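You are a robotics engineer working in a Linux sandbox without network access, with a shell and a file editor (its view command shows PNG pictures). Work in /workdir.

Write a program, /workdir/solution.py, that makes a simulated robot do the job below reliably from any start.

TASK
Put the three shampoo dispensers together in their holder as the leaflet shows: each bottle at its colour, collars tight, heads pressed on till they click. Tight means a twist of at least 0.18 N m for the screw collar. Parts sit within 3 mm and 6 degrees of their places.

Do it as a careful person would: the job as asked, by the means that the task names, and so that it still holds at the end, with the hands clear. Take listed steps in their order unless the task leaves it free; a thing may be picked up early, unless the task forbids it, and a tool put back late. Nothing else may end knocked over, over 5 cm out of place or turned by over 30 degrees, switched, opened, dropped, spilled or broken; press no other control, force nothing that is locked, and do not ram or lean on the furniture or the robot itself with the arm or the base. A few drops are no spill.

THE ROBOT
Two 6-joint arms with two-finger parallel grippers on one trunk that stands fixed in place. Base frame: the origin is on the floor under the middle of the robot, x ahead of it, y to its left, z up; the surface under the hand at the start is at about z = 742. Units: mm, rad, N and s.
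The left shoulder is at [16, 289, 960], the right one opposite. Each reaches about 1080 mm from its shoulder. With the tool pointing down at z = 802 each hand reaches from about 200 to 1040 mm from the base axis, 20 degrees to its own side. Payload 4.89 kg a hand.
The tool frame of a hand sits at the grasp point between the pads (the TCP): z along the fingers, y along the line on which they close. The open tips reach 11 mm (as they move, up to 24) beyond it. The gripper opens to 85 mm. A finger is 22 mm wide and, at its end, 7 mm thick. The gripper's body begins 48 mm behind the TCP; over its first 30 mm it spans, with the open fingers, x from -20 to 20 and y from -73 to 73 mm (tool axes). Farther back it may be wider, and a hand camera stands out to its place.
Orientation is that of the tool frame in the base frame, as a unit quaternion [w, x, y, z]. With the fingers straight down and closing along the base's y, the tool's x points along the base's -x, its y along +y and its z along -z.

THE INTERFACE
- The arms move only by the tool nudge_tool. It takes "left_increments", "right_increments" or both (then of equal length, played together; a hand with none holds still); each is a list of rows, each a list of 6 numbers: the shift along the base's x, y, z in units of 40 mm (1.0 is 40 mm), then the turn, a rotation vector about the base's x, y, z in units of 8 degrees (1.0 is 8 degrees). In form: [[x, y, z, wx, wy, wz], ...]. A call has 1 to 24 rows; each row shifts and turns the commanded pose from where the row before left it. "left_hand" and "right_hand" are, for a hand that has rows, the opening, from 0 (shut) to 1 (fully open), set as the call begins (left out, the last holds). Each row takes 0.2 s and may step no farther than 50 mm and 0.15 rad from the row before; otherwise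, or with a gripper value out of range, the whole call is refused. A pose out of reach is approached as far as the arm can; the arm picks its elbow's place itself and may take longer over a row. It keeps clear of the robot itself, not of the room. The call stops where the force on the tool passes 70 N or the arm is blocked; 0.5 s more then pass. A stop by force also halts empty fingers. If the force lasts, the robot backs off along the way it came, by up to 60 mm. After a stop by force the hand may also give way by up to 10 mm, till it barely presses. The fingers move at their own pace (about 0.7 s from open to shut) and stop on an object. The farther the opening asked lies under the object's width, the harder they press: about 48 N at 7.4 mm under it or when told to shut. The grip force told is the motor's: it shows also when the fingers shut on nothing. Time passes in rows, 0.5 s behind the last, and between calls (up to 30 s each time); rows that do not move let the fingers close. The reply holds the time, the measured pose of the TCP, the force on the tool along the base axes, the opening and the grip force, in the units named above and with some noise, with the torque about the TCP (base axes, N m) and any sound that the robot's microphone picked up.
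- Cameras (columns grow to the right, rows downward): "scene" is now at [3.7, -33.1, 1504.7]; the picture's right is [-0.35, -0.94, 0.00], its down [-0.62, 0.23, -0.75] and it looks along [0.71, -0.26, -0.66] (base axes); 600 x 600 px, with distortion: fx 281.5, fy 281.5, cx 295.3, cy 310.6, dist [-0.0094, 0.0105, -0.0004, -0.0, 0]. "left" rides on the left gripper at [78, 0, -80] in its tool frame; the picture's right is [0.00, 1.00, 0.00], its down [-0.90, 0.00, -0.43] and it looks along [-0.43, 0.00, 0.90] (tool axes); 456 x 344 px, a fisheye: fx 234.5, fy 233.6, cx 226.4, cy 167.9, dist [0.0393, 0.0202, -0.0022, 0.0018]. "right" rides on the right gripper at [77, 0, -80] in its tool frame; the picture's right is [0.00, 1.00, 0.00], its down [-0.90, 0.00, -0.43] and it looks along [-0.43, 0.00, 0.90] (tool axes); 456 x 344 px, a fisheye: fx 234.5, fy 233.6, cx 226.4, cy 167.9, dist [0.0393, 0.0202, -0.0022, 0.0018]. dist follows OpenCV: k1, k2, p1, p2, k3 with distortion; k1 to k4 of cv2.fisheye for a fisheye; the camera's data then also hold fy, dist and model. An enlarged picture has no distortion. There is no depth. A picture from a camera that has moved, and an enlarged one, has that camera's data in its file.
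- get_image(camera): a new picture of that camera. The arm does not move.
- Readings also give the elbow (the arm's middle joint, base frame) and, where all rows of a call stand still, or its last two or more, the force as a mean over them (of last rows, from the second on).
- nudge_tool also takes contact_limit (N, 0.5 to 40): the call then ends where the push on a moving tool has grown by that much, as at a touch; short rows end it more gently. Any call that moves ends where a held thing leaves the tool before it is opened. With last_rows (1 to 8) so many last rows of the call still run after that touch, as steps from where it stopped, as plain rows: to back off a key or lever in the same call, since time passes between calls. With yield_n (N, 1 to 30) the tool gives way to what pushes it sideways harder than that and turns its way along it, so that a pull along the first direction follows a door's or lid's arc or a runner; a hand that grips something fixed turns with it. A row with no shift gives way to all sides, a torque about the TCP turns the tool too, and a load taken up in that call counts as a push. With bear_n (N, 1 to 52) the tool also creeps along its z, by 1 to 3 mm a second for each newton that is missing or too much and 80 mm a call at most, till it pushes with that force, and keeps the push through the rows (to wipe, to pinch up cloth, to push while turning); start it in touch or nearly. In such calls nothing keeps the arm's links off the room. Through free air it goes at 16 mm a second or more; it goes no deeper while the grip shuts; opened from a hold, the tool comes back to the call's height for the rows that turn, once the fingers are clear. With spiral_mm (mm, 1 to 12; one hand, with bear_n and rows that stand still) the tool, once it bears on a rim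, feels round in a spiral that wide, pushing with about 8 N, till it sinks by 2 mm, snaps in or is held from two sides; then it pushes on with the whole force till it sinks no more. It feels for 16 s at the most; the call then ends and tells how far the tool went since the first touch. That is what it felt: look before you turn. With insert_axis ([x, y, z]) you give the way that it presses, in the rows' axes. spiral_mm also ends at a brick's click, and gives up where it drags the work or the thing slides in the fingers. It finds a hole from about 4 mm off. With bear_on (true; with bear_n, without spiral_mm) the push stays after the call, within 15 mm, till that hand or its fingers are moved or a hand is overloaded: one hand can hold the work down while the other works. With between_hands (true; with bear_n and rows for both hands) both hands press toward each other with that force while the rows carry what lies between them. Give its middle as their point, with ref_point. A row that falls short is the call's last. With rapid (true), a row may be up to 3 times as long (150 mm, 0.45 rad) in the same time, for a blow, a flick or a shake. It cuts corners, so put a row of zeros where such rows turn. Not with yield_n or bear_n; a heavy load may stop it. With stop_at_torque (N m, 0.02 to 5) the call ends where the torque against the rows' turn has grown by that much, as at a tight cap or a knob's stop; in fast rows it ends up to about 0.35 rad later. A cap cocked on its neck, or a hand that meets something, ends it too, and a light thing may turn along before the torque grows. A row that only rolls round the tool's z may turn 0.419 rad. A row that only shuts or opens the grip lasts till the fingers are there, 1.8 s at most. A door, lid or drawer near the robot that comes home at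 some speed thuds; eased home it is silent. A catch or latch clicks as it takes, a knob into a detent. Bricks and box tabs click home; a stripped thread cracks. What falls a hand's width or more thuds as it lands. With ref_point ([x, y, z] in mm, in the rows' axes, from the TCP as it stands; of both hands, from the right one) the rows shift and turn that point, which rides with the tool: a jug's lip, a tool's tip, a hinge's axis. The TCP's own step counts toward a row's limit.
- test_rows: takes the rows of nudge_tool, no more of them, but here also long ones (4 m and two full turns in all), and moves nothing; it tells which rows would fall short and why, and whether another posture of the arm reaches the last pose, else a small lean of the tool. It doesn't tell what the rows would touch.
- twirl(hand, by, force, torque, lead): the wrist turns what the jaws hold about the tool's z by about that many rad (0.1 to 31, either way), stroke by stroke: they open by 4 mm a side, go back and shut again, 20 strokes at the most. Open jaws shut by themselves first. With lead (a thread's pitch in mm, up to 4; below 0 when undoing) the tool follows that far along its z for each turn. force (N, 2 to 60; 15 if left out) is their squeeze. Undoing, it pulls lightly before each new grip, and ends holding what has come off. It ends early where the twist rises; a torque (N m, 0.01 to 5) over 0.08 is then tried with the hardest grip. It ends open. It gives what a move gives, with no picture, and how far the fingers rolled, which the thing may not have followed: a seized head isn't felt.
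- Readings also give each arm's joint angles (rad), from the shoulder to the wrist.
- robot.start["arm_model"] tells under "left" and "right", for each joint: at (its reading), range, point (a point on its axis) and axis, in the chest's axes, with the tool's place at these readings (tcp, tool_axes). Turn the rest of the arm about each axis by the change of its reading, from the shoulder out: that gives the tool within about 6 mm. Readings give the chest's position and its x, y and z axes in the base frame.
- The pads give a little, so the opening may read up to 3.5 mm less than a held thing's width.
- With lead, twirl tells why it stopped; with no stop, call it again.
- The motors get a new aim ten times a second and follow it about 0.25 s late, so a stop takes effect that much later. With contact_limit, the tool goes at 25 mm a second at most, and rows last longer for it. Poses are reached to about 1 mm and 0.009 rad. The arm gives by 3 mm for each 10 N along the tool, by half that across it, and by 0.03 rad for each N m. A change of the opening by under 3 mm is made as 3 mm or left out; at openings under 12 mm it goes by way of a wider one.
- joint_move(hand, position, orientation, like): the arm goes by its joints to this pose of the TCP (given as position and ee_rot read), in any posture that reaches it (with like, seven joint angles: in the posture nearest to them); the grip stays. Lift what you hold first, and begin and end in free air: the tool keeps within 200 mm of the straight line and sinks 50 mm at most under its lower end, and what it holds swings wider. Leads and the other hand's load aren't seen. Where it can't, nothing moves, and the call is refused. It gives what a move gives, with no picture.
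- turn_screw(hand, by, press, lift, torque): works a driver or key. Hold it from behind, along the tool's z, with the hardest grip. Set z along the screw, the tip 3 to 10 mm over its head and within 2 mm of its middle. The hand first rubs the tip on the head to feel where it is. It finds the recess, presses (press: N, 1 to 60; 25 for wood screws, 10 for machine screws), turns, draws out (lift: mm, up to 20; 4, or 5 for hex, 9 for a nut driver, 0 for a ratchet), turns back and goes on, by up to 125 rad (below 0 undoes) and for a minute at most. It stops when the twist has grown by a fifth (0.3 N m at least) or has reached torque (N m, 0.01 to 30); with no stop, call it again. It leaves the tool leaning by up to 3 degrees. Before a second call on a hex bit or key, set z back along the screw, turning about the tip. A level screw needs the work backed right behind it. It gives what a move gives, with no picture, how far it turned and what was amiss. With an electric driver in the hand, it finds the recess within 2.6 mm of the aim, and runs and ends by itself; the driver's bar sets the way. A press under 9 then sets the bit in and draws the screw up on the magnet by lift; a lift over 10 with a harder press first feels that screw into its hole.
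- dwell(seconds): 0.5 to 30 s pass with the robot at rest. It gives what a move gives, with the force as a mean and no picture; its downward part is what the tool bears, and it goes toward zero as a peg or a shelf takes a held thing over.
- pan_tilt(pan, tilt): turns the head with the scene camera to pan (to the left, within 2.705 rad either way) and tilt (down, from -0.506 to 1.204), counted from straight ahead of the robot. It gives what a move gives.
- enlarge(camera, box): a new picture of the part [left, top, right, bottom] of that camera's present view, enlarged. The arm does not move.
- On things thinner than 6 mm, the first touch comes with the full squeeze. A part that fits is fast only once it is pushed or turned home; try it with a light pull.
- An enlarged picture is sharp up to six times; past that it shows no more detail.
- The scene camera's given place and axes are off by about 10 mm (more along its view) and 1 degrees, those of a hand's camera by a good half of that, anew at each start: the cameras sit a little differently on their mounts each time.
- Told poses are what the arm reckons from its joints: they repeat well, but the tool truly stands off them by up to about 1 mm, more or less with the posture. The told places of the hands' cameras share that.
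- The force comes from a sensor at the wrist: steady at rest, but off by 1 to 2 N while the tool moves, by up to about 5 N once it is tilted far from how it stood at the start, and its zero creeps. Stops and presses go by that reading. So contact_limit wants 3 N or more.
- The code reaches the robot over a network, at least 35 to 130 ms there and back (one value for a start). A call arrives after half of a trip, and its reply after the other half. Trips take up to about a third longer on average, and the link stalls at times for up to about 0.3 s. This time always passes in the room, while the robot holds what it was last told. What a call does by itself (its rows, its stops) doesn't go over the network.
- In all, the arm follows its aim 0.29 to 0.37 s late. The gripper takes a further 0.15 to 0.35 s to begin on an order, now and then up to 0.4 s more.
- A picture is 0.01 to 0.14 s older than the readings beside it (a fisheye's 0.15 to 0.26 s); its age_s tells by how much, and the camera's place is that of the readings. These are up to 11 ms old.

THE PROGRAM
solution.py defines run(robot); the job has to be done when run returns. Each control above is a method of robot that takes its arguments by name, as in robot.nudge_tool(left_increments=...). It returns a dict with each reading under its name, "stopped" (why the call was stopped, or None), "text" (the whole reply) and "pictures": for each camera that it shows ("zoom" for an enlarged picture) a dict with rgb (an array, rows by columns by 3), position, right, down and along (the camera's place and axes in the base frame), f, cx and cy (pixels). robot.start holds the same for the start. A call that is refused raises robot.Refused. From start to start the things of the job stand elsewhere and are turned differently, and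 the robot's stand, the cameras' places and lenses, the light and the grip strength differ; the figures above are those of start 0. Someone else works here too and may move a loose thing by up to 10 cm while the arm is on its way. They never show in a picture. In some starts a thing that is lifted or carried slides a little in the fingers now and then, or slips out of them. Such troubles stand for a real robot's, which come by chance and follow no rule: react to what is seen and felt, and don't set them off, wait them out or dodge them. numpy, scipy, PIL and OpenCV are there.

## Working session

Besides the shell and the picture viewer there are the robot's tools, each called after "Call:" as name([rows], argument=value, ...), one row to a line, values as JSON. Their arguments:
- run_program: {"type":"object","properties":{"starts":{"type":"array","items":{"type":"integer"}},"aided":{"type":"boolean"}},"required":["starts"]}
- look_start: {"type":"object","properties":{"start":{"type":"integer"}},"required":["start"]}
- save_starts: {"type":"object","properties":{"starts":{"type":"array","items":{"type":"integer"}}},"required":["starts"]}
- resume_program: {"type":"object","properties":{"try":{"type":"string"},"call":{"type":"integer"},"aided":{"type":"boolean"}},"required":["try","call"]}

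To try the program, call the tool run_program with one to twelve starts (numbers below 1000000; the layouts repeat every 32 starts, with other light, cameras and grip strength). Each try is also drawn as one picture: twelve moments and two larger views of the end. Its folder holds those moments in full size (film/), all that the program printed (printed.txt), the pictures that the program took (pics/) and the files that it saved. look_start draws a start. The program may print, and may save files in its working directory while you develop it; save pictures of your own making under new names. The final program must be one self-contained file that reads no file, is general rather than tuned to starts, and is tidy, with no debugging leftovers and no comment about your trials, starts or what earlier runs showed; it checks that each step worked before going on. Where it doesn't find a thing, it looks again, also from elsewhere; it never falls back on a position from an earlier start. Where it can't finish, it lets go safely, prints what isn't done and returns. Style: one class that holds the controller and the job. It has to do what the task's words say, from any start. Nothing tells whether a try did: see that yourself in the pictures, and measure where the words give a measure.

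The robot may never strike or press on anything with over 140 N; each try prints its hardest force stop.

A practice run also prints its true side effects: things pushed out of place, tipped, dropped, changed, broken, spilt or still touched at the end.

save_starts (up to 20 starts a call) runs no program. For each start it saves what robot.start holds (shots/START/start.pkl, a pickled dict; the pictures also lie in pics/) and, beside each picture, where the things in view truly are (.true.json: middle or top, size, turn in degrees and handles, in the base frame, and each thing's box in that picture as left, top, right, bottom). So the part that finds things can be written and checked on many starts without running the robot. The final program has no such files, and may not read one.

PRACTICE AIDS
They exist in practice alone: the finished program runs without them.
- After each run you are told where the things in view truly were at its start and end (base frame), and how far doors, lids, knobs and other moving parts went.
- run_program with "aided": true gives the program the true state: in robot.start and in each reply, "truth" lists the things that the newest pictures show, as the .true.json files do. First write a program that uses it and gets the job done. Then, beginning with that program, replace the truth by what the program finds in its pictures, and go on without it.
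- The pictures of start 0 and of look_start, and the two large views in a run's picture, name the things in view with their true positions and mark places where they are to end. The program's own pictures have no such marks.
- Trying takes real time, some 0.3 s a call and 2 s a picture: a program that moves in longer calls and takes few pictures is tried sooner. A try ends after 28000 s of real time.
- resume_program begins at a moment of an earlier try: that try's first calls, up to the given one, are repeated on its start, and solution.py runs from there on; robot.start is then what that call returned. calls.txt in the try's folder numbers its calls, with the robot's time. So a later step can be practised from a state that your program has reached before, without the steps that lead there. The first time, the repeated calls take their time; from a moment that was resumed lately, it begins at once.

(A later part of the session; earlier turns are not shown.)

```bash
cd /workdir && ls && cat build.sh && wc -l src/* dev.py && cat src/a_head.py src/b_shapes.py
```

```text
a.txt
b.txt
base.py
build.sh
cal.pkl
cal0.py
dev.py
dims.json
dims.py
ed.py
exp.py
mont.py
old
ortho.py
pics
pr.sh
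runs
shots
sol.py
solution.py
src
start0
t.py
truth.py
v
view011.py
vt.py
#!/bin/bash
cd /workdir; cat src/[a-h]_*.py > sol.py
if [ "$1" = final ]; then cp sol.py solution.py; else cat sol.py dev.py > solution.py; fi
  112 src/a_head.py
   57 src/b_shapes.py
  259 src/c_arm.py
  191 src/d_vision.py
  121 src/e_find.py
   14 src/f_job.py
   66 dev.py
  820 total
"""Puts three shampoo dispensers together in their holder: bottles, pumps, collars, heads.

Every thing is modelled as a few convex pieces. Their edges are searched for and fitted in the
pictures, and the same pieces tell what hides what and where the arms must not go.
Lengths are in mm, angles in degrees unless noted, and poses are 4 x 4 matrices in the base frame.
"""
from itertools import islice, permutations, product
from types import SimpleNamespace as Record

import cv2
import numpy as np
from numpy.linalg import inv, norm
from scipy.optimize import least_squares
from scipy.spatial import ConvexHull
from scipy.spatial.transform import Rotation


def pose(shift=(0, 0, 0), turn=(0, 0, 0)):
    """The pose with this position and this rotation vector."""
    matrix = np.eye(4)
    matrix[:3, :3] = cv2.Rodrigues(np.radians(turn))[0]
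    matrix[:3, 3] = shift
    return matrix


def raised(height):
    return pose((0, 0, height))


def spun(angle):
    return pose(turn=(0, 0, angle))


def attitude(heading, lean):
    """A tool that points down, leant about its closing line; with lean above 0 its camera is underneath."""
    return spun(heading) @ pose(turn=(0, 180 - lean, 0))


def turn_between(start, end):
    """The rotation vector that takes one pose to another."""
    return Rotation.from_matrix(end[..., :3, :3] @ start[..., :3, :3].swapaxes(-1, -2)).as_rotvec(degrees=True)


def placed(frame, points):
    """Points given in a frame (or in a stack of frames), as seen from outside it."""
    return points @ frame[..., :3, :3].swapaxes(-1, -2) + frame[..., None, :3, 3]


def unit(vectors):
    return vectors / (norm(vectors, axis=-1, keepdims=True) + 1e-9)


def grid(half, step):
    """Level offsets that cover a square, the nearest first."""
    line = np.arange(-np.ceil(half / step - 0.5), half / step + 0.5) * step
    points = np.stack(np.meshgrid(line, line, 0.0), -1).reshape(-1, 3)
    return points[np.argsort(norm(points, axis=1), kind="stable")]


def loft(*sections):
    """Corners of a solid through sections (z, radius) or (z, corner radius, half x, half y)."""
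    angles = np.radians(np.arange(3.75, 360, 7.5))
    circle = np.c_[np.cos(angles), np.sin(angles)]
    rings = [(circle * r + np.sign(circle) * (np.array(half or r) - r), z) for z, r, *half in sections]
    return np.unique(np.vstack([np.insert(ring, 2, z, axis=1) for ring, z in rings]), axis=0)


def block(xs, ys, zs):
    return np.array(list(product(xs, ys, zs)), float)


def ring(radius, z, facing=1):
    """A circle drawn on a face that looks up or down."""
    angles = np.radians(np.arange(0, 360, 7.5))
    return np.c_[radius * np.cos(angles), radius * np.sin(angles), 0 * angles + z], (0, 0, facing)


def patch(frame, half_x, half_y):
    """A rectangle drawn in the xy plane of a frame."""
    return placed(frame, block((-half_x, half_x), (-half_y, half_y), [0])[[0, 1, 3, 2]]), frame[:3, 2]


def model(pieces, marks=(), step=3, crisp=True, **facts):
    """A shape: the planes of its pieces, fewer planes that bound them, and points along its edges.

    marks are outlines drawn on its faces; without crisp, they are the only edges to be trusted.
    """
    sides = [attitude(a, lean)[:3, 2] for a in range(0, 360, 45) for lean in (0, 45, 90, 135, 180)]
    planes, bounds, edges = [], [], []
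    for corners in pieces:
        hull = ConvexHull(corners)
        planes.append(np.unique(hull.equations.round(4), axis=0))
        ways = np.unique(np.vstack([sides, planes[-1][:0 if len(planes[-1]) > 8 else 8, :3]]).round(4), axis=0)
        bounds.append(np.c_[ways, -(corners @ ways.T).max(0)])
        for face, (triangle, beside) in enumerate(zip(hull.simplices, hull.neighbors)):
            for k, other in enumerate(beside):
                normals = hull.equations[[face, other], :3]
                if crisp and other > face and normals[0] @ normals[1] < 0.9999:
                    edges.append((*corners[np.delete(triangle, k)], *normals))
    for line, normal in marks:
        edges += [(a, b, normal, normal) for a, b in zip(line, np.roll(line, 1, axis=0))]
    samples = []
    for a, b, first, second in edges:
        count = int(np.ceil(norm(b - a) / step))
        samples += [(a + (b - a) * (i + 0.5) / count, (b - a) / count, first, second) for i in range(count)]
    samples, corners = np.array(samples), np.vstack(pieces)
    skin = samples[np.unique((samples[:, 0] / 15).round(), axis=0, return_index=True)[1], 0]
    middle = np.array([0, 0, corners[:, 2].max() / 2])
    return Record(planes=planes, bounds=bounds, samples=samples, corners=corners, skin=skin, middle=middle,
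                  radius=norm(corners - middle, axis=1).max(), step=step, **facts)


HANDS = {"left": 1, "right": -1}
HUES = {"pink": 332, "blue": 212, "yellow": 49}
POCKETS = {"pink": -82, "blue": 0, "yellow": 82}
HEADINGS = np.arange(0, 360, 15)
LEANS = np.array([-55, -45, -35, -25, -12, 0, 12, 25, 35, 45])
UPRIGHT = (0, 0, 0)

# spots: points that show a colour (None: the thing's own).
# rests: the ways it can lie, upright first, as (x, y, z turns; the turn about the vertical after which it looks the same).
# bands: where it may be gripped, as (lowest and highest free level, width, headings or None for all).
# seat: its height over the thing below when set on; depth: how far it dips over or into that thing.
BOTTLE = model(
    [loft((0, 8.3, 24.2, 24.2), (3, 8.3, 24.9, 24.9), (96.6, 8.3, 24.9, 24.9), (100.5, 8.3, 23.8, 23.8),
          (102.5, 8.2, 22.5, 22.5), (107.1, 13.6)), loft((107.1, 13.6), (123.2, 13.6), (124, 12.7))],
    [ring(9.6, 124), ring(8.05, 122.5)]
    + [patch(spun(a) @ pose((0, -25.1, 67.4), (90, 0, 0)), 15.1, 22.05) for a in range(0, 360, 90)],
    step=4, name="bottle", spots=[((x, y, 98), None) for x in (-14, 14) for y in (-14, 14)],
    rests=[(UPRIGHT, 90), ((0, 90, 0), 360)], bands=[(80, 44, 50, (0, 90, 180, 270)), (109, 128, 27, None)],
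    seat=10, depth=30)
PUMP = model(
    [loft((0, 3.55), (78, 3.55)), loft((78, 3.55), (86, 7.5), (112, 7.5)), loft((112, 13), (114, 13)),
     loft((114, 6), (142.8, 6), (144, 4.8))],
    name="pump", spots=[((0, 0, z), None) for z in (95, 130)],
    rests=[(UPRIGHT, 0), ((0, 85, 0), 360)], bands=[(120, 142, 12, None)], seat=12, depth=112)
COLLAR = model(
    [loft((0, 18.17), (17, 18.17), (18, 17.2))], [ring(6.85, 18), ring(14.5, 0, -1)],
    name="collar", spots=[((0, 0, 9), None)],
    rests=[(UPRIGHT, 0), ((0, 90, 0), 360), ((0, 180, 0), 0)], bands=[(3, 15, 36, None)], seat=108, depth=36)
HEAD = model(
    [loft((0, 12.5), (20, 12.55), (22, 10.55)),
     loft(*[(17.05 + side * z, r, 15.4 + r, 2.95 + r) for z, r in ((3.4, 0.4), (3, 1.1), (2.3, 1.5)) for side in (-1, 1)])
     + (17, 0, 0)],
    name="head", spots=[((0, 0, 14), None), ((26, 0, 17), None)],
    rests=[(UPRIGHT, 360), ((90, 14, 0), 360), ((-90, 14, 0), 360), ((180, 0, 0), 360)],
    bands=[(4, 18, 25, (345, 0, 15, 165, 180, 195))], seat=131, depth=13)
HOLDER = model(
    [block((-125, 125), (-45, 45), (0, 40))],
    [patch(pose((x, y, 40.3)), 27, 5) for x in POCKETS.values() for y in (-36, 36)],
    step=4, crisp=False, name="holder", rests=[(UPRIGHT, 360)],
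    spots=[((x, y, 40), colour) for colour, x in POCKETS.items() for y in (-36, 36)])
LEAFLET = model(
    [np.r_[block((-210, 210), (-96, -93), [3]), block((-210, 210), (55, 58), [265])], block((-210, 210), (-96, 96), (0, 3))]
    + [np.r_[block((x, x + 3), (-93, 85), [3]), block((x, x + 3), [23], [204])] for x in (-128, 125)],
    step=10, name="leaflet", spots=[], rests=[(UPRIGHT, 360)])
TRAY = model(
    [loft((0, 10, 130, 160), (14, 10, 130, 160))], step=10, name="tray", rests=[(UPRIGHT, 180)],
    spots=[(way * (130 + out, 160 + out, 0), shade) for way in grid(1, 1)[1:] for out, shade in ((-22, "dark"), (22, "light"))])
RIM = model([block((-130, 130), (side * 155, side * 160), (0, 14)) for side in (-1, 1)]
            + [block((side * 125, side * 130), (-160, 160), (0, 14)) for side in (-1, 1)], step=100)
SOCKET = model([loft((0, 8.5), (55, 8.5))])
FINGER = model([block((-11.5, 11.5), (-0.5, 8), (-38, 1)),
                np.r_[block((-12, 12), (0, 14), [-20]), block((-20, 20), (-12, 30), [-62])]])
# The wall at the end of the bench, with its drawers and switches, as it stands to the leaflet.
WALL = model([block((-900, -585), (-900, 900), (0, 1200)), block((-900, -450), (185, 900), (250, 680)),
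              block((-900, -500), (-220, 120), (520, 800))], step=500)
```

```bash
cd /workdir && cat src/c_arm.py
```

```text
class Assembler:
    """The controller and the job. A step that fails raises RuntimeError and is tried anew."""

    ARM_BASE = np.array([60, 420, 960.2])
    MATCH = 0.52            # share of a model's edges that a picture has to bear out
    STAND_OFF = 60          # from where a hand looks at what it is about to grip
    HOVER = 14              # gap under a part before it is lowered
    THREAD_PITCH = 3
    COLLAR_HOME = 111       # a tight collar's foot over its bottle's
    TIGHT = 0.3             # N m
    PRESS_LIMIT = 58        # N

    def __init__(self, robot):
        self.robot = robot
        self.reading = dict(robot.start)
        self.lens = robot.start["pictures"]
        self.mount = {hand: inv(self.tool(hand)) @ self.camera_pose(self.lens[hand]) for hand in HANDS}
        self.mount_error = {camera: np.eye(4) for camera in self.lens}
        self.table = 742.0
        self.holder, self.leaflet = self.new(HOLDER), self.new(LEAFLET)
        self.trays = [self.new(TRAY) for _ in range(2)]
        self.parts = [self.new(BOTTLE, colour) for colour in HUES]
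        self.parts += [self.new(*kind) for kind in ((PUMP, "white"), (COLLAR, "black"), (HEAD, "white")) for _ in HUES]
        self.fixtures = []
        self.held = None
        self.active, self.home = None, {}
        self.setbacks = 0
        self.chance = np.random.default_rng(0)

    # ---------------------------------------------------------------- what is known of the things

    @staticmethod
    def new(shape, colour=None, at=None):
        """A thing. stack: the colour of the dispenser it is set into; fast: it needs no more work there."""
        return Record(shape=shape, colour=colour, pose=at, stack=None, fast=False, fallen=False, last_seen=None,
                      view=None)

    def known(self, but=()):
        things = [self.holder, self.leaflet, *self.parts, *self.fixtures]
        return [thing for thing in things if thing.pose is not None and not any(thing is other for other in but)]

    def stacked(self, colour=None):
        """The parts set into one dispenser, or into any, from the bottom up."""
        return [part for part in self.parts if part.stack and colour in (None, part.stack)]

    @staticmethod
    def middle(thing):
        return placed(thing.pose, thing.shape.middle)[0]

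    @staticmethod
    def level(frame, position=None):
        """A pose stood exactly upright, where it is or at another position."""
        return pose(frame[:3, 3] if position is None else position, (0, 0, np.degrees(np.arctan2(frame[1, 0], frame[0, 0]))))

    @staticmethod
    def rests(shape):
        """The poses in which a shape lies with its middle over the origin, each with its period."""
        found = []
        for (x, y, z), period in shape.rests:
            turned = spun(z) @ pose(turn=(0, y, 0)) @ pose(turn=(x, 0, 0)) @ pose(-shape.middle)
            found.append((raised(-placed(turned, shape.corners)[:, 2].min()) @ turned, period))
        return found

    def ground(self, point):
        """The point of the table or tray under a point."""
        on_tray = any((abs(placed(inv(tray.pose), point)[0, :2]) < (130, 160)).all()
                      for tray in self.trays if tray.pose is not None)
        return np.r_[point[:2], self.table + 4 * on_tray]

    @staticmethod
    def distance(points, things, within=110):
        """About how far each point is from the nearest of the things."""
        gaps = np.full(len(points), float(within))
        for thing in things:
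            local = placed(inv(thing.pose), points)
            near = ((local > thing.shape.corners.min(0) - within) & (local < thing.shape.corners.max(0) + within)).all(1)
            for planes in thing.shape.bounds:
                gaps[near] = np.minimum(gaps[near], (local[near] @ planes[:, :3].T + planes[:, 3]).max(1))
        return gaps

    # ---------------------------------------------------------------- the arms' geometry

    @staticmethod
    def tip(opening):
        """How far the finger tips reach beyond the TCP."""
        return np.sqrt(57.15 ** 2 - (opening / 2 - 5) ** 2) - 32.5

    def joints(self, hand, tools):
        """Swing, shoulder, elbow, pitch, tilt and roll (rad, as of a left arm) for tool poses; NaN out of reach."""
        mirror = np.diag([1, HANDS[hand], 1, 1])
        x, y, z, tcp = np.moveaxis((mirror @ tools.reshape(-1, 4, 4) @ mirror)[:, :3], -1, 0)
        wrist = tcp - 242 * z - self.ARM_BASE
        with np.errstate(invalid="ignore"):
            swing = np.arctan2(wrist[:, 1], wrist[:, 0]) + np.arcsin(134 / norm(wrist[:, :2], axis=1))
            out = np.c_[np.cos(swing), np.sin(swing), 0 * swing]
            side = np.cross((0, 0, 1), out)
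            link = unit(np.cross(z, side))
            far, high = ((wrist - 100 * link) * out).sum(1), (wrist - 100 * link)[:, 2]
            elbow = np.arccos((far ** 2 + high ** 2 - 425 ** 2 - 392 ** 2) / (2 * 425 * 392))
        shoulder = np.arctan2(far, high) - np.arctan2(392 * np.sin(elbow), 425 + 392 * np.cos(elbow))
        return np.c_[swing, shoulder, elbow, np.arctan2(link[:, 2], (link * out).sum(1)),
                     np.arcsin((z * side).sum(1)), np.arctan2(-(link * y).sum(1), -(link * x).sum(1))]

    def posture(self, hand, joints):
        """The tool poses at these joint angles, and the centres and radii of balls that cover the arm."""
        cos, sin = np.cos(joints.T)[..., None], np.sin(joints.T)[..., None]
        up, bend = np.array([0, 0, 1]), joints[:, 1:2] + joints[:, 2:3]
        out = np.hstack([cos[0], sin[0], 0 * cos[0]])
        side = np.cross(up, out)
        elbow = self.ARM_BASE + 425 * (out * sin[1] + up * cos[1])
        forearm = 392 * (out * np.sin(bend) + up * np.cos(bend))
        link = out * cos[3] + up * sin[3]
        z = (out * sin[3] - up * cos[3]) * cos[4] + side * sin[4]
        x = -link * cos[5] - np.cross(link, z) * sin[5]
        wrist = elbow + forearm - 134 * side + 100 * link
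        tools = np.tile(np.eye(4), (len(joints), 1, 1))
        tools[:, :3] = np.stack([x, np.cross(z, x), z, wrist + 242 * z], -1)
        centres = [elbow + forearm * k / 8 - 10 * side for k in range(9)]
        centres += [elbow - 140 * side, elbow + forearm - 70 * side, wrist - 100 * link, wrist]
        mirror = np.diag([1, HANDS[hand], 1, 1])
        return mirror @ tools @ mirror, np.stack(centres, 1) @ mirror[:3, :3], np.r_[62, [54] * 7, 60, 75, 60, 64, 64]

    def gripper(self, opening):
        """Balls (x, y, z, radius) that cover the gripper and its camera, in the tool frame."""
        tip, pad = self.tip(opening), opening / 2
        finger = [(x, pad + 4, tip - z, 5) for x in (-7, 7) for z in (4, 12)]
        finger += [(0, pad + 6, tip - 24, 13), (0, pad + 10, tip - 42, 17), (0, pad / 2 + 28, tip - 62, 24)]
        body = [(0, 0, -85, 46), (0, 0, -130, 60), (0, 0, -180, 54), (48, 0, -98, 22), (83, 0, -91, 36)]
        return np.vstack([finger, np.multiply(finger, (1, -1, 1, 1)), body])

    def strain(self, hand, tools, opening, but=(), laden=False):
        """How near each tool pose comes to things and to the arm's limits; infinite where it can't be taken."""
        tools = tools.reshape(-1, 4, 4)
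        joints = self.joints(hand, tools)
        usable = ((joints > (-1.6, -1.2, 0.22, -0.95, -1.1, -2.98)) & (joints < (1.6, 1.9, 2.75, 1.25, 1.1, 2.98))).all(1)
        costs = np.full(len(tools), np.inf)
        if not usable.any():
            return costs
        balls = self.gripper(opening)
        if self.held:
            but = (*but, self.held.part)
        if laden:
            balls = np.vstack([balls, np.insert(placed(self.held.grip, self.held.part.shape.skin), 3, 9, axis=1)])
        _, arm, radii = self.posture(hand, joints[usable])
        centres, radii = np.hstack([arm, placed(tools[usable], balls[:, :3])]), np.r_[radii, balls[:, 3]]
        gaps = self.distance(centres.reshape(-1, 3), self.known(but)).reshape(len(centres), -1)
        other = next(name for name in HANDS if name != hand)
        resting = placed(self.tool(other), np.array([(0, 0, -40), (0, 0, -140), (0, 0, -240), (90, 0, -100), (100, 0, -240)]))
        floor = self.table + (280 if self.leaflet.pose is None else 0)
        gaps = np.min([gaps, centres[..., 2] - floor, norm(centres[:, :, None] - resting, axis=3).min(2) - 85], 0) - radii
        costs[usable] = (np.where(gaps > 0, 0.3 * np.exp(-abs(gaps) / (3 + radii / 6)), np.inf).sum(1)
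                         + 3 * np.maximum(0.55 - joints[usable, 2], 0) + 3 * np.maximum(abs(joints[usable, 5]) - 2.8, 0))
        return costs

    # ---------------------------------------------------------------- moving

    def call(self, control, **arguments):
        try:
            reply = getattr(self.robot, control)(**arguments)
        except self.robot.Refused as refusal:
            raise RuntimeError(f"{control} was refused: {refusal}") from refusal
        self.reading.update(reply)
        if self.held:
            self.held.part.pose = self.tool(self.held.hand) @ self.held.grip
        return reply

    def tool(self, hand):
        turn = Rotation.from_quat(np.roll(self.reading[hand + "_ee_rot"], -1))
        return pose(self.reading[hand + "_position"], turn.as_rotvec(degrees=True))

    def opening(self, hand):
        return self.reading[hand + "_gripper_width"]

    def play(self, hand, path, opening=None, still=0, **options):
        """Moves a hand by the steps between the poses of a path; returns the last reply."""
        path = np.array([*path, *[path[-1]] * still])
        rows = np.c_[np.diff(path[:, :3, 3], axis=0) / 40, turn_between(path[:-1], path[1:]) / 8].round(6).tolist()
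        if opening is not None:
            options[hand + "_hand"] = float(np.clip(opening / 85, 0, 1))
        for first in range(0, len(rows), 24):
            reply = self.call("nudge_tool", **{hand + "_increments": rows[first:first + 24]}, **options)
            self.check_hold(reply)
            if reply["stopped"]:
                break
        return reply

    def line(self, hand, goal, step=25, start=None, **options):
        """Moves a hand straight to a pose, or by as much as that lies from the given start."""
        start = self.tool(hand) if start is None else start
        shift, turn = (goal - start)[:3, 3], turn_between(start, goal)
        shares = np.linspace(0, 1, int(max(norm(shift) / step, norm(turn) / 6)) + 2)
        about = pose(-start[:3, 3]) @ start
        return self.play(hand, [pose(start[:3, 3] + shift * k, turn * k) @ about for k in shares], **options)

    def shift(self, hand, by, **options):
        return self.line(hand, pose(by), start=np.eye(4), **options)

    def settle(self, hand, goal, **options):
        """Moves a hand straight through free air to a pose, and takes out what it falls short."""
        for _ in range(3):
            stopped = self.line(hand, goal, still=2, **options)["stopped"]
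            miss = norm((goal - self.tool(hand))[:3, 3]) + norm(turn_between(self.tool(hand), goal))
            if stopped or miss < 0.6:
                break
        if stopped or miss > 3:
            raise RuntimeError(f"the {hand} hand did not get to its place")

    def grip(self, hand, opening):
        return self.play(hand, [np.eye(4)], opening, still=1)

    def route(self, hand, goal, opening):
        """A free way to a tool pose, led by the joints, the arm lifting at either end as far as it must."""
        ends = self.joints(hand, np.array([self.tool(hand), goal]))
        if not np.isfinite(ends).all():
            raise RuntimeError(f"the {hand} arm is at the end of its reach")
        best, least = None, np.inf
        for lifts in sorted(product((0, 0.05, 0.12, 0.2, 0.32, 0.5), repeat=2), key=sum):
            if 3 * sum(lifts) > least:
                break
            stops = [ends[0], *(ends - np.outer(lifts, np.eye(6)[1])), ends[1]]
            legs = [np.linspace(a, b, int(np.ceil(norm((b - a) * (80, 70, 40, 25, 25, 18)))), False)
                    for a, b in zip(stops, stops[1:])]
            path = self.posture(hand, np.vstack([*legs, ends[1]]))[0]
            costs = self.strain(hand, path, opening, laden=bool(self.held) and self.held.hand == hand)
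            leaving = min(np.isfinite(costs).argmax(), len(legs[0]))
            cost = 3 * sum(lifts) + costs[leaving:].sum() / 8
            if cost < least:
                best, least = path, cost
        if best is None:
            raise RuntimeError(f"there is no free way for the {hand} hand")
        return best

    def travel(self, hand, goal, opening=None):
        """Takes a hand round whatever is in the way to a pose, after parking the other one."""
        if self.active != hand:
            self.park()
        self.active = hand
        path = self.route(hand, goal, max(self.opening(hand), opening or 0))
        rows = [path[0]]
        for here, ahead in zip(path, path[1:]):
            if norm((ahead - rows[-1])[:3, 3]) > 44 or norm(turn_between(rows[-1], ahead)) > 8.3:
                rows.append(here)
        if self.play(hand, [*rows, goal], opening, still=2)["stopped"] or norm((goal - self.tool(hand))[:3, 3]) > 10:
            raise RuntimeError(f"the {hand} hand was held up on its way")

    def park(self):
        if self.active:
            self.travel(self.active, self.home[self.active])
        self.active = None

    def raise_hands(self):
        """Lifts both hands over everything on the bench and folds them back, out of the head's view."""
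        for hand in HANDS:
            swing = np.clip(self.joints(hand, self.tool(hand))[0, 0], -0.3, 0.1)
            self.home[hand] = self.posture(hand, np.array([(swing, -0.2, 1.6, 0, 0, 0)]))[0][0]
            self.shift(hand, (0, 0, max(self.table + 360 - self.tool(hand)[2, 3], 0)), step=40)
            self.active = hand
            self.park()
```

```bash
cd /workdir && cat src/d_vision.py src/e_find.py src/f_job.py dev.py ed.py
```

```text
    # ---------------------------------------------------------------- reading pictures

    @staticmethod
    def camera_pose(picture):
        axes = Rotation.from_matrix(np.c_[picture["right"], picture["down"], picture["along"]])
        return pose(picture["position"], axes.as_rotvec(degrees=True))

    def look(self, camera, point, radius):
        """An enlarged picture of what lies within a radius of a point."""
        lens = self.lens[camera]
        centre, size = np.array([lens["cx"], lens["cy"]]), np.array(lens["rgb"].shape[1::-1])
        if camera == "scene":
            x, y, z = local = point - lens["position"]
            self.call("pan_tilt", pan=float(np.arctan2(y, x)), tilt=float(min(np.arctan2(-z, np.hypot(x, y)), 1.2)))
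            self.call("dwell", seconds=0.5)
            half = lens["f"] * radius / norm(local)
        else:
            local = placed(inv(self.tool(camera) @ self.mount[camera] @ self.mount_error[camera]), point)[0]
            centre = centre + lens["f"] * np.arccos(unit(local)[2]) * unit(local[:2])
            half = lens["f"] * np.arctan(radius / norm(local))
        half = int(np.clip(half, 36, size.min() / 2 - 1))
        centre = np.clip(centre, half, size - 1 - half).astype(int)
        reply = self.call("enlarge", camera=camera, box=np.r_[centre - half, centre + half].tolist())
        return self.make_view(camera, reply["pictures"]["zoom"], point)

    def make_view(self, camera, picture, aim):
        """A picture with its camera, its colours, its field of edge directions and the fingers that stand in it."""
        rgb = cv2.GaussianBlur(np.asarray(picture["rgb"], np.float32), (0, 0), 0.9)
        dx, dy = (cv2.Scharr(rgb, cv2.CV_32F, k, 1 - k, scale=1 / 32) for k in (1, 0))
        field = np.dstack([(dx * dx - dy * dy).sum(2), (2 * dx * dy).sum(2), (dx * dx + dy * dy).sum(2)])
        fingers = []
        if camera in HANDS:
            pad = pose((0, self.opening(camera) / 2, self.tip(self.opening(camera))))
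            fingers = [self.new(FINGER, at=self.tool(camera) @ spun(a) @ pad) for a in (0, 180)]
        return Record(camera=camera, told=self.camera_pose(picture), f=picture["f"], size=np.array(rgb.shape[1::-1]),
                      centre=np.array([picture["cx"], picture["cy"]]), aim=aim, fingers=fingers, field=field,
                      hsv=cv2.cvtColor(cv2.blur(rgb, (3, 3)), cv2.COLOR_RGB2HSV),
                      grain=12 * np.percentile(field[..., 2], 20) + 0.5)

    def eye(self, view):
        return view.told @ self.mount_error[view.camera]

    def project(self, view, points):
        eye = self.eye(view).astype(np.float32)
        local = (points.astype(np.float32) - eye[:3, 3]) @ eye[:3, :3]
        return local[..., :2] / np.maximum(local[..., 2:], 1) * np.float32(view.f) + view.centre.astype(np.float32)

    def sample(self, view, image, points):
        """The values of an image where a table of points appears."""
        return cv2.remap(image, self.project(view, points), None, cv2.INTER_LINEAR)

    @staticmethod
    def in_sight(points, eye, things):
        """Which points can be seen from the eye past these things."""
        free = np.ones(len(points), bool)
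        for thing in things:
            local = placed(inv(thing.pose), np.vstack([points, eye]))
            starts, rays = local[:-1], local[-1] - local[:-1]
            near = norm(np.cross(starts - thing.shape.middle, unit(rays)), axis=1) < thing.shape.radius
            for planes in thing.shape.planes if near.any() else ():
                slope = rays[near] @ planes[:, :3].T + 1e-9
                cut = -(starts[near] @ planes[:, :3].T + planes[:, 3] + 0.3) / slope
                enter, leave = np.where(slope < 0, cut, 0).max(1), np.where(slope > 0, cut, 1).min(1)
                free[near] &= np.maximum(enter, 0) >= leave
        return free

    def outline(self, thing, eye):
        """Points and pieces of line along the edges that a thing turns to the eye."""
        points, lines, first, second = (thing.shape.samples @ thing.pose[:3, :3].T).swapaxes(0, 1)
        points = points + thing.pose[:3, 3]
        front, back = (((eye - points) * normal).sum(1) > 0 for normal in (first, second))
        bend = (first * second).sum(1)
        drawn = bend > 0.9999
        keep = (front != back) | front & (drawn | (bend < 0.85))
        keep[keep] = self.in_sight((points + 2 * first * drawn[:, None])[keep], eye, [thing])
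        return points[keep], lines[keep]

    def seen_edges(self, things, view):
        """The edges of things in a view: points, the way across each, their lengths, and the share in sight."""
        eye = self.eye(view)[:3, 3]
        points, lines = (np.vstack(part) for part in zip(*(self.outline(thing, eye) for thing in things)))
        across = np.cross(lines, unit(points - eye))
        pixels = self.project(view, points)
        seen = ((pixels > 3) & (pixels < view.size - 4)).all(1)
        seen &= self.in_sight(points, eye, self.known([self.leaflet] if things[0].shape is LEAFLET else ()) + view.fingers)
        length = norm(across, axis=1)
        return points[seen], unit(across[seen]), length[seen], length[seen].sum() / length.sum()

    def edge_weights(self, view, points, across):
        """What to multiply the edge field by to get the strength of edges that run as these do."""
        along = np.cross(across, unit(points - self.eye(view)[:3, 3]))
        x, y = unit(self.project(view, points + along) - self.project(view, points)).T
        return np.c_[y * y - x * x, -2 * x * y]

    def match(self, view, points, across, blur):
        """How far across each model edge the picture has an edge, and how sure that is."""
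        pixel = norm(points.mean(0) - self.eye(view)[:3, 3]) / view.f
        blur = max(blur, 0.9 * pixel, 0.2)
        offsets = np.arange(-3 * blur, 3.01 * blur, 3 * blur / np.ceil(4 * blur / pixel))
        field = self.sample(view, view.field, points[:, None] + offsets[:, None] * across[:, None])
        power = np.maximum((field[..., :2] * self.edge_weights(view, points, across)[:, None]).sum(2), 0)
        before, at, after = power[:, :-2], power[:, 1:-1], power[:, 2:]
        peak = (at > before) & (at >= after)
        where = offsets[1:-1] + peak * (offsets[1] - offsets[0]) * (after - before) / (4 * at - 2 * before - 2 * after + 1e-6)
        weight = peak * at ** 2 / (at ** 2 + view.grain ** 2) * np.exp(-0.5 * (where / blur) ** 2)
        return (weight * where).sum(1) / (weight.sum(1) + 1e-9), weight.max(1), blur

    def fit(self, things, views, spread, tries=1, axes=np.eye(4), blur=None):
        """Moves things as one body till their edges lie on those of the views; returns the share that do.

        spread: how far off the pose may be (three shifts, three turns), in the base's or the given axes.
        tries: from how many poses within that spread the fit sets out.
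        blur: how far from its place an edge is looked for at first.
        """
        frame = pose(self.middle(things[0]) - axes[:3, 3]) @ axes
        starts = [inv(frame) @ thing.pose for thing in things]
        spread = np.maximum(spread, 1e-3)
        blurs = np.r_[np.geomspace(blur or 0.7 * things[0].shape.step, 0.25, 8), 0.2, 0.2]

        def apply(change):
            for thing, start in zip(things, starts):
                thing.pose = frame @ pose(change[:3], change[3:]) @ start

        results = []
        for attempt in range(tries):
            change = self.chance.normal(size=6) * spread * (attempt > 1)
            for blur in blurs[4 * (attempt == 1):]:
                apply(change)
                normal, gradient, found, total = np.diag(spread ** -2), -change / spread ** 2, 0, 1e-9
                for view in views:
                    points, across, length, share = self.seen_edges(things, view)
                    if len(points) < 12:
                        continue
                    offset, sure, width = self.match(view, points, across, blur)
                    lever = np.radians(np.cross(points - self.middle(things[0]), across))
                    rows = np.c_[across @ frame[:3, :3], lever @ frame[:3, :3]]
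                    weighted = rows.T * (60 * sure * length / length.sum() / width ** 2)
                    normal, gradient = normal + weighted @ rows, gradient + weighted @ offset
                    found, total = found + sure @ length, total + length.sum() * max(1, 0.2 / share)
                change = change + np.linalg.solve(normal, gradient)
            results.append((found / total - 0.003 * norm(change / spread) ** 2, change))
        score, change = max(results, key=lambda result: result[0])
        apply(change)
        return score

    def colour_share(self, thing, view, shifts=np.zeros((1, 3))):
        """The share of a thing's spots that show its colours, for each shift of the thing."""
        if not thing.shape.spots:
            return np.ones(len(shifts))
        spots, colours = zip(*thing.shape.spots)
        values = self.sample(view, view.hsv, placed(thing.pose, np.array(spots))[:, None] + shifts)
        level, good = values[..., 2].mean(0), []
        for colour, (hue, saturation, value) in zip(colours, values.swapaxes(1, 2)):
            colour = colour or thing.colour
            if colour in HUES:
                good.append((abs((hue - HUES[colour] + 180) % 360 - 180) < 24) & (saturation > 0.2))
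            else:
                good.append({"white": (value > 60) & (saturation < 0.35), "black": value * saturation < 40,
                             "dark": value < 0.87 * level, "light": value > 1.05 * level}[colour])
        return np.mean(good, axis=0)

    def candidates(self, thing, view, centre, half, rests):
        """Poses round a centre, resting in one of the given ways, whose outlines the view bears out best."""
        shape, eye = thing.shape, self.eye(view)[:3, 3]
        distance = norm(centre - eye)
        field = cv2.GaussianBlur(view.field, (0, 0), max(0.3 * shape.step * view.f / distance, 0.6))
        field = field[..., :2] / (field[..., 2:] + view.grain)
        tile = 2 * half / (2 * np.ceil(half / (0.35 * distance) - 0.5) + 1)
        shifts, found = grid(tile / 2, shape.step), []
        for corner, (rest, period) in product(centre + grid(half - 1, tile), rests):
            for yaw in np.linspace(0, period, int(np.radians(period) * shape.radius / shape.step / 2.2) + 1, False):
                probe = Record(shape=shape, colour=thing.colour, pose=pose(corner, (0, 0, yaw)) @ rest)
                tried = shifts[self.colour_share(probe, view, shifts) > 0.6]
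                if not len(tried):
                    continue
                points, lines = self.outline(probe, eye)
                across = np.cross(lines, unit(points - eye))
                run = np.cumsum(norm(across, axis=1))
                chosen = np.searchsorted(run, (np.arange(60) + 0.5) / 60 * run[-1])
                weights = self.edge_weights(view, points[chosen], unit(across[chosen]))
                values = self.sample(view, field, np.float32(points[chosen]) + np.float32(tried[:, None]))
                scores = values.reshape(len(tried), -1) @ weights.ravel() / 60
                found += [(scores[k], tried[k], probe.pose) for k in np.argsort(-scores)[:60] if scores[k] > 0.2]
        best = []
        for score, shift, start in sorted(found, key=lambda entry: -entry[0]):
            trial = pose(shift) @ start
            close = [other for other in best if norm(placed(trial - other, shape.middle)) < 2.5 * shape.step]
            if len(close) < 2 and all(norm((trial - other)[:3, :3]) > 0.6 for other in close):
                best.append(trial)
                yield trial

    # ---------------------------------------------------------------- finding things

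    def detect(self, thing, views, half, rough=False):
        """Searches views for a thing, round the points they aim at. rough: heights and camera aren't well known."""
        shape, thing.pose = thing.shape, None
        tilt = 8 if thing.fallen else 1 if rough else 0.3
        spread = (20, 20, 20 if rough else 6 if thing.fallen else 1, tilt, tilt, 10)
        rests = self.rests(shape)[:None if thing.fallen else 1]
        others = [tray for tray in self.trays if tray.pose is not None] if shape is TRAY else self.known([*self.fixtures, self.leaflet])

        def vacant(trial):
            return self.distance(placed(trial, shape.middle), others)[0] > 3

        best, found = self.MATCH, (None, None)
        for view in views:
            centre, eye = self.ground(view.aim), self.eye(view)[:3, 3]
            for trial in islice(filter(vacant, self.candidates(thing, view, centre, half, rests)), 8):
                spot = np.r_[placed(trial, shape.middle)[0, :2], centre[2]]
                thing.pose = pose((spot - eye) * (self.ground(spot) - spot)[2] / (spot - eye)[2]) @ trial
                score = self.fit([thing], [view], spread)
                score -= max(0.6 - self.seen_edges([thing], view)[3], 0) + max(0.7 - self.colour_share(thing, view)[0], 0)
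                if score > best and vacant(thing.pose):
                    best, found = score, (thing.pose, view)
        thing.pose, thing.view = found
        return thing.pose is not None

    def vantages(self, hand, point, distance, but=()):
        """Tool poses from which the hand's camera has a point in clear view, the camera's poses, and their costs."""
        tools = np.array([attitude(heading, lean) for heading in HEADINGS for lean in LEANS[:-1]])
        tools[:, :3, 3] = point - placed(tools @ self.mount[hand], np.array([0, -0.1 * distance, distance]))[:, 0]
        eyes, costs = tools @ self.mount[hand], self.strain(hand, tools, 85)
        costs[tools[:, 2, 3] < self.table + 190] = np.inf
        around = point + grid(distance / 8, distance / 8) + (0, 0, 25)
        for k in np.flatnonzero(np.isfinite(costs)):
            costs[k] += 6 * np.mean(~self.in_sight(around, eyes[k, :3, 3], [thing for thing in self.known() if thing is self.leaflet]))
        return tools, eyes, costs

    def seek(self, things, centre, half, looks=2, rough=False):
        """Looks down with a hand's camera for things round a centre, each time from another side."""
        centre, stations = self.ground(centre), []
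        size = max(thing.shape.radius for thing in things)
        for thing in things:
            thing.pose = None
        for _ in range(looks):
            choices = []
            for hand in HANDS:
                tools, eyes, costs = self.vantages(hand, centre + things[0].shape.middle, max(1.4 * (half + size), 330))
                costs += 3 * (1 + eyes[:, 2, 2]) + 0.3 * (hand != self.active) + norm(turn_between(self.tool(hand), tools), axis=1) / 300
                for station in stations:
                    costs += 2 * np.exp(-norm(eyes[:, :3, 3] - station, axis=1) / 120)
                choices.append((costs.min(), hand, tools[costs.argmin()]))
            cost, hand, tool = min(choices)
            if np.isinf(cost):
                break
            self.travel(hand, tool, 85)
            view = self.look(hand, centre + things[0].shape.middle, half + size)
            stations.append(self.eye(view)[:3, 3])
            if all([self.detect(thing, [view], half, rough) for thing in things if thing.pose is None]):
                return True
        return False

    def calibrate(self, hand):
        """Finds how a hand's camera sits on its mount, and the holder, from views of the holder's stripes."""
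        centre = placed(self.holder.pose, np.array([0, 0, 40]))[0]
        tools, eyes, costs = (np.concatenate(both) for both in zip(*(self.vantages(hand, centre, d) for d in (250, 330))))
        usable = costs < costs.min() + 1
        tools, eyes = tools[usable], eyes[usable]
        if len(tools) < 7:
            raise RuntimeError(f"the {hand} camera cannot be brought to the holder")
        traits, chosen = np.c_[eyes[:, :3, 3] / 150, eyes[:, :3, 0]], [eyes[:, 2, 2].argmin()]
        while len(chosen) < 7:
            chosen.append(norm(traits[:, None] - traits[chosen], axis=2).min(1).argmax())
        sightings, stripes = [], HOLDER.samples[::4, 0]
        for tool in tools[chosen][self.joints(hand, tools[chosen])[:, 5].argsort()]:
            self.travel(hand, tool, 85)
            view, before = self.look(hand, centre, 160), self.holder.pose
            if self.detect(self.holder, [view], 70, rough=True):
                self.fit([self.holder], [view], (5, 5, 5, 3, 3, 3), blur=1)
                sightings.append((view, self.project(view, placed(self.holder.pose, stripes))))
            else:
                self.holder.pose = before
        start = self.level(self.holder.pose)

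        def misfit(change):
            self.mount_error[hand] = pose(change[:3], change[3:6])
            self.holder.pose = start @ pose(change[6:9], (0, 0, change[9]))
            errors = [self.project(view, placed(self.holder.pose, stripes)) - seen for view, seen in sightings]
            return np.r_[np.ravel(errors), change[:6] / (4, 4, 8, 0.6, 0.6, 0.6)]

        errors = misfit(least_squares(lambda change: misfit(change - 100), np.full(10, 100.0), loss="soft_l1", diff_step=1e-4).x - 100)
        if len(sightings) < 5 or np.percentile(abs(errors), 95) > 2.5:
            raise RuntimeError("the views of the holder do not agree")
        self.table = self.holder.pose[2, 3]

    def survey(self):
        """Finds the holder and the leaflet, calibrates the hands' cameras, and finds the trays and the parts."""
        ahead = placed(spun(np.degrees(self.reading["head pan, tilt"][0])), np.array([830, 0, self.table]))[0]
        if not any(self.spot(self.holder, centre, 200) or self.seek([self.holder], centre, 200, 1, rough=True)
                   for centre in ahead + grid(220, 220)[[0, 1, 4, 0, 2, 3]]):
            raise RuntimeError("the holder is not to be seen")
        if not any(self.spot(self.leaflet, centre, 160) for centre in placed(self.holder.pose, grid(120, 120) + (0, 260, 0))):
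            raise RuntimeError("the leaflet is not to be seen")
        self.fixtures = [self.new(WALL, at=self.leaflet.pose)]
        for hand in sorted(HANDS, key=lambda hand: hand != self.active):
            self.persist(self.calibrate, hand)
        closer = self.new(LEAFLET)
        if self.seek([closer], self.middle(self.leaflet), 60):
            self.leaflet.pose = self.fixtures[0].pose = closer.pose
        for tray, side in zip(self.trays, (-1, 1)):
            if not any(self.seek([tray], centre, 90) for centre in placed(self.leaflet.pose, grid(130, 130) + (300 * side, -280, 0))):
                raise RuntimeError("a tray is not to be seen")
            self.fixtures.append(self.new(RIM, at=tray.pose))
        for part in self.parts:
            if self.detect(part, [tray.view for tray in self.trays], 200) and part.shape is PUMP:
                self.fixtures.append(self.new(SOCKET, at=part.pose))

    def spot(self, thing, centre, half):
        """Looks with the head for a thing round a centre."""
        view = self.look("scene", self.ground(centre) + thing.shape.middle, half + 0.8 * thing.shape.radius)
        return self.detect(thing, [view], half, rough=True)

    def check_hold(self, reply):
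        pass

    def persist(self, step, *arguments):
        return step(*arguments)

    def run(self):
        self.raise_hands()
        self.survey()
        self.park()


def run(robot):
    Assembler(robot).run()


# ======== development hooks (not part of the program) ========
import time, pickle, traceback, builtins
np.set_printoptions(precision=1, suppress=True, linewidth=220)
cv2.setNumThreads(1)
def true_thing(t):
    n = t['name']
    sh = {'bottle holder': HOLDER, 'dip pump': PUMP, 'screw collar': COLLAR, 'pump head': HEAD, 'bottle tray': TRAY, 'pump tray': TRAY, 'dispenser leaflet': LEAFLET}.get(n, BOTTLE if n.endswith('pump bottle') else None)
    return sh
class Dev(Assembler):
    def __init__(s, robot):
        super().__init__(robot); s.f = open('log.txt', 'w'); s.n = 0; s.depth = 0; s.t0 = time.time(); s.truth = {}; s.pk = open('views.pkl', 'wb'); s.quiet = 0
    def log(s, *a):
        builtins.print(f'{s.n:4d} {s.reading["time_s"]:5.0f} ' + ' ' * s.depth, *a, file=s.f, flush=True)
    def call(s, control, **k):
        s.n += 1
        r = super().call(control, **k)
        if r.get('truth'): s.truth = r['truth']
        if control == 'nudge_tool':
            h = 'left' if 'left_increments' in k else 'right'; rows = np.array(k[h + '_increments'])
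            extra = [l for l in r['text'].split('\n') if not l.startswith(('left_', 'right_', 'chest', 'head pan', 'time_s')) and 'joints allow' not in l]
            o = ' '.join(f'{a.replace(h, "")}={b * (85 if "hand" in a else 1):.3g}' for a, b in k.items() if 'incr' not in a)
            s.log('~', h[0], len(rows), rows.sum(0) * np.repeat((40, 8), 3), o, 'p', np.array(r[h + '_position']), 'F', np.array(r.get(h + '_mean force', r[h + '_contact_force'])), 'T', list(map(float, r[h + '_ft_torque'])), 'w', r[h + '_gripper_width'], 'g', r[h + '_grasp_force'], ('!! ' + ' | '.join(extra).split('; the commanded')[0]) if extra else '')
        return r
    def state(s):
        return dict(things=[(t.shape.name if hasattr(t.shape, 'name') else [k for k in ('RIM', 'SOCKET', 'WALL') if globals()[k] is t.shape][0], t.colour, t.pose, t.stack, t.fallen) for t in [s.holder, s.leaflet, *s.trays, *s.parts, *s.fixtures]], err=dict(s.mount_error), table=s.table, reading={k: v for k, v in s.reading.items() if k not in ('pictures', 'truth', 'text')})
    def make_view(s, camera, picture, aim):
        v = super().make_view(camera, picture, aim); v.n = s.n
        pickle.dump(dict(n=s.n, hand=camera, pic={k: x for k, x in picture.items() if k != 'rgb'}, aim=aim, truth=s.truth, **s.state()), s.pk); s.pk.flush()
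        return v
    def err(s, t):
        if t.pose is None: return 'none'
        m = s.middle(t) + (t.pose[:3, 0] * 10.5 if t.shape is HEAD else 0)
        T = [x for x in s.truth if true_thing(x) is t.shape]
        txt = f'{s.middle(t)} yaw {np.degrees(np.arctan2(t.pose[1, 0], t.pose[0, 0])):.1f} tilt {np.degrees(np.arccos(min(1, t.pose[2, 2]))):.1f}'
        if T:
            x = min(T, key=lambda x: norm(m - x['centre'])); txt += f' ERR {m - x["centre"]} true yaw {x["yaw"]} tilt {x["tilt"]}'
        return txt
    def fit(s, things, views, *a, **k):
        m = s.middle(things[0]); P = things[0].pose; r = super().fit(things, views, *a, **k)
        if s.quiet: s.scores.append(f'{r:.2f}'[1:])
        else: s.log('fit', things[0].shape.name, len(things), [v.n for v in views], f'{r:.2f} share {s.seen_edges(things[:1], views[-1])[3]:.2f} moved', s.middle(things[0]) - m, turn_between(P, things[0].pose), s.err(things[0]))
        return r
    def detect(s, thing, views, *a, **k):
        s.quiet = 1; s.scores = []; r = super().detect(thing, views, *a, **k); s.quiet = 0
        s.log('detect', thing.shape.name, [v.n for v in views], *sorted(s.scores)[::-1][:4], s.err(thing)); return r
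def traced(name):
    f = getattr(Assembler, name)
    def g(s, *a, **k):
        s.log('>', name, *[x if isinstance(x, str) else x.shape.name for x in a if isinstance(x, str) or hasattr(getattr(x, 'shape', 0), 'name')], f'[{time.time() - s.t0:.0f}s cpu {time.process_time():.0f}]'); s.depth += 1
        try: return f(s, *a, **k)
        except RuntimeError as e:
            if not hasattr(e, 'told'): s.log('!! TROUBLE', e); e.told = 1; pickle.dump(s.state(), open(f'state{s.n}.pkl', 'wb'))
            raise
        finally:
            s.depth -= 1
            if name == 'calibrate': M = s.mount_error[a[0]]; s.log('mount', M[:3, 3], turn_between(np.eye(4), M) * 10, s.err(s.holder))
    setattr(Dev, name, g)
for _n in 'survey calibrate seek persist install pick put tighten press recover hunt inspect'.split():
    if hasattr(Assembler, _n): traced(_n)
def run(robot):
    d = Dev(robot)
    try: d.run()
    except Exception: d.log('!! CRASH', traceback.format_exc()); raise
    finally: d.log('END', f'[{time.time() - d.t0:.0f}s cpu {time.process_time():.0f}]')
import glob
def sub(a,b,count=1):
    hits=[f for f in sorted(glob.glob('/workdir/src/*.py')) if a in open(f).read()]
    n=sum(open(f).read().count(a) for f in hits)
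    assert n>=1 and (count==0 or n==count),(n,a)
    for f in hits:
        s=open(f).read(); open(f,'w').write(s.replace(a,b))
def redef(name,text):
    import re
    for f in sorted(glob.glob('/workdir/src/*.py')):
        s=open(f).read(); m=re.search(r'(    @staticmethod\n)?    def '+name+r'\(.*?\n\n(?=    def |    @|    # --|\n|\Z)',s,re.S)
        if m: open(f,'w').write(s[:m.start()]+(text.strip('\n')+'\n\n' if text else '')+s[m.end():]); return
    raise KeyError(name)
```

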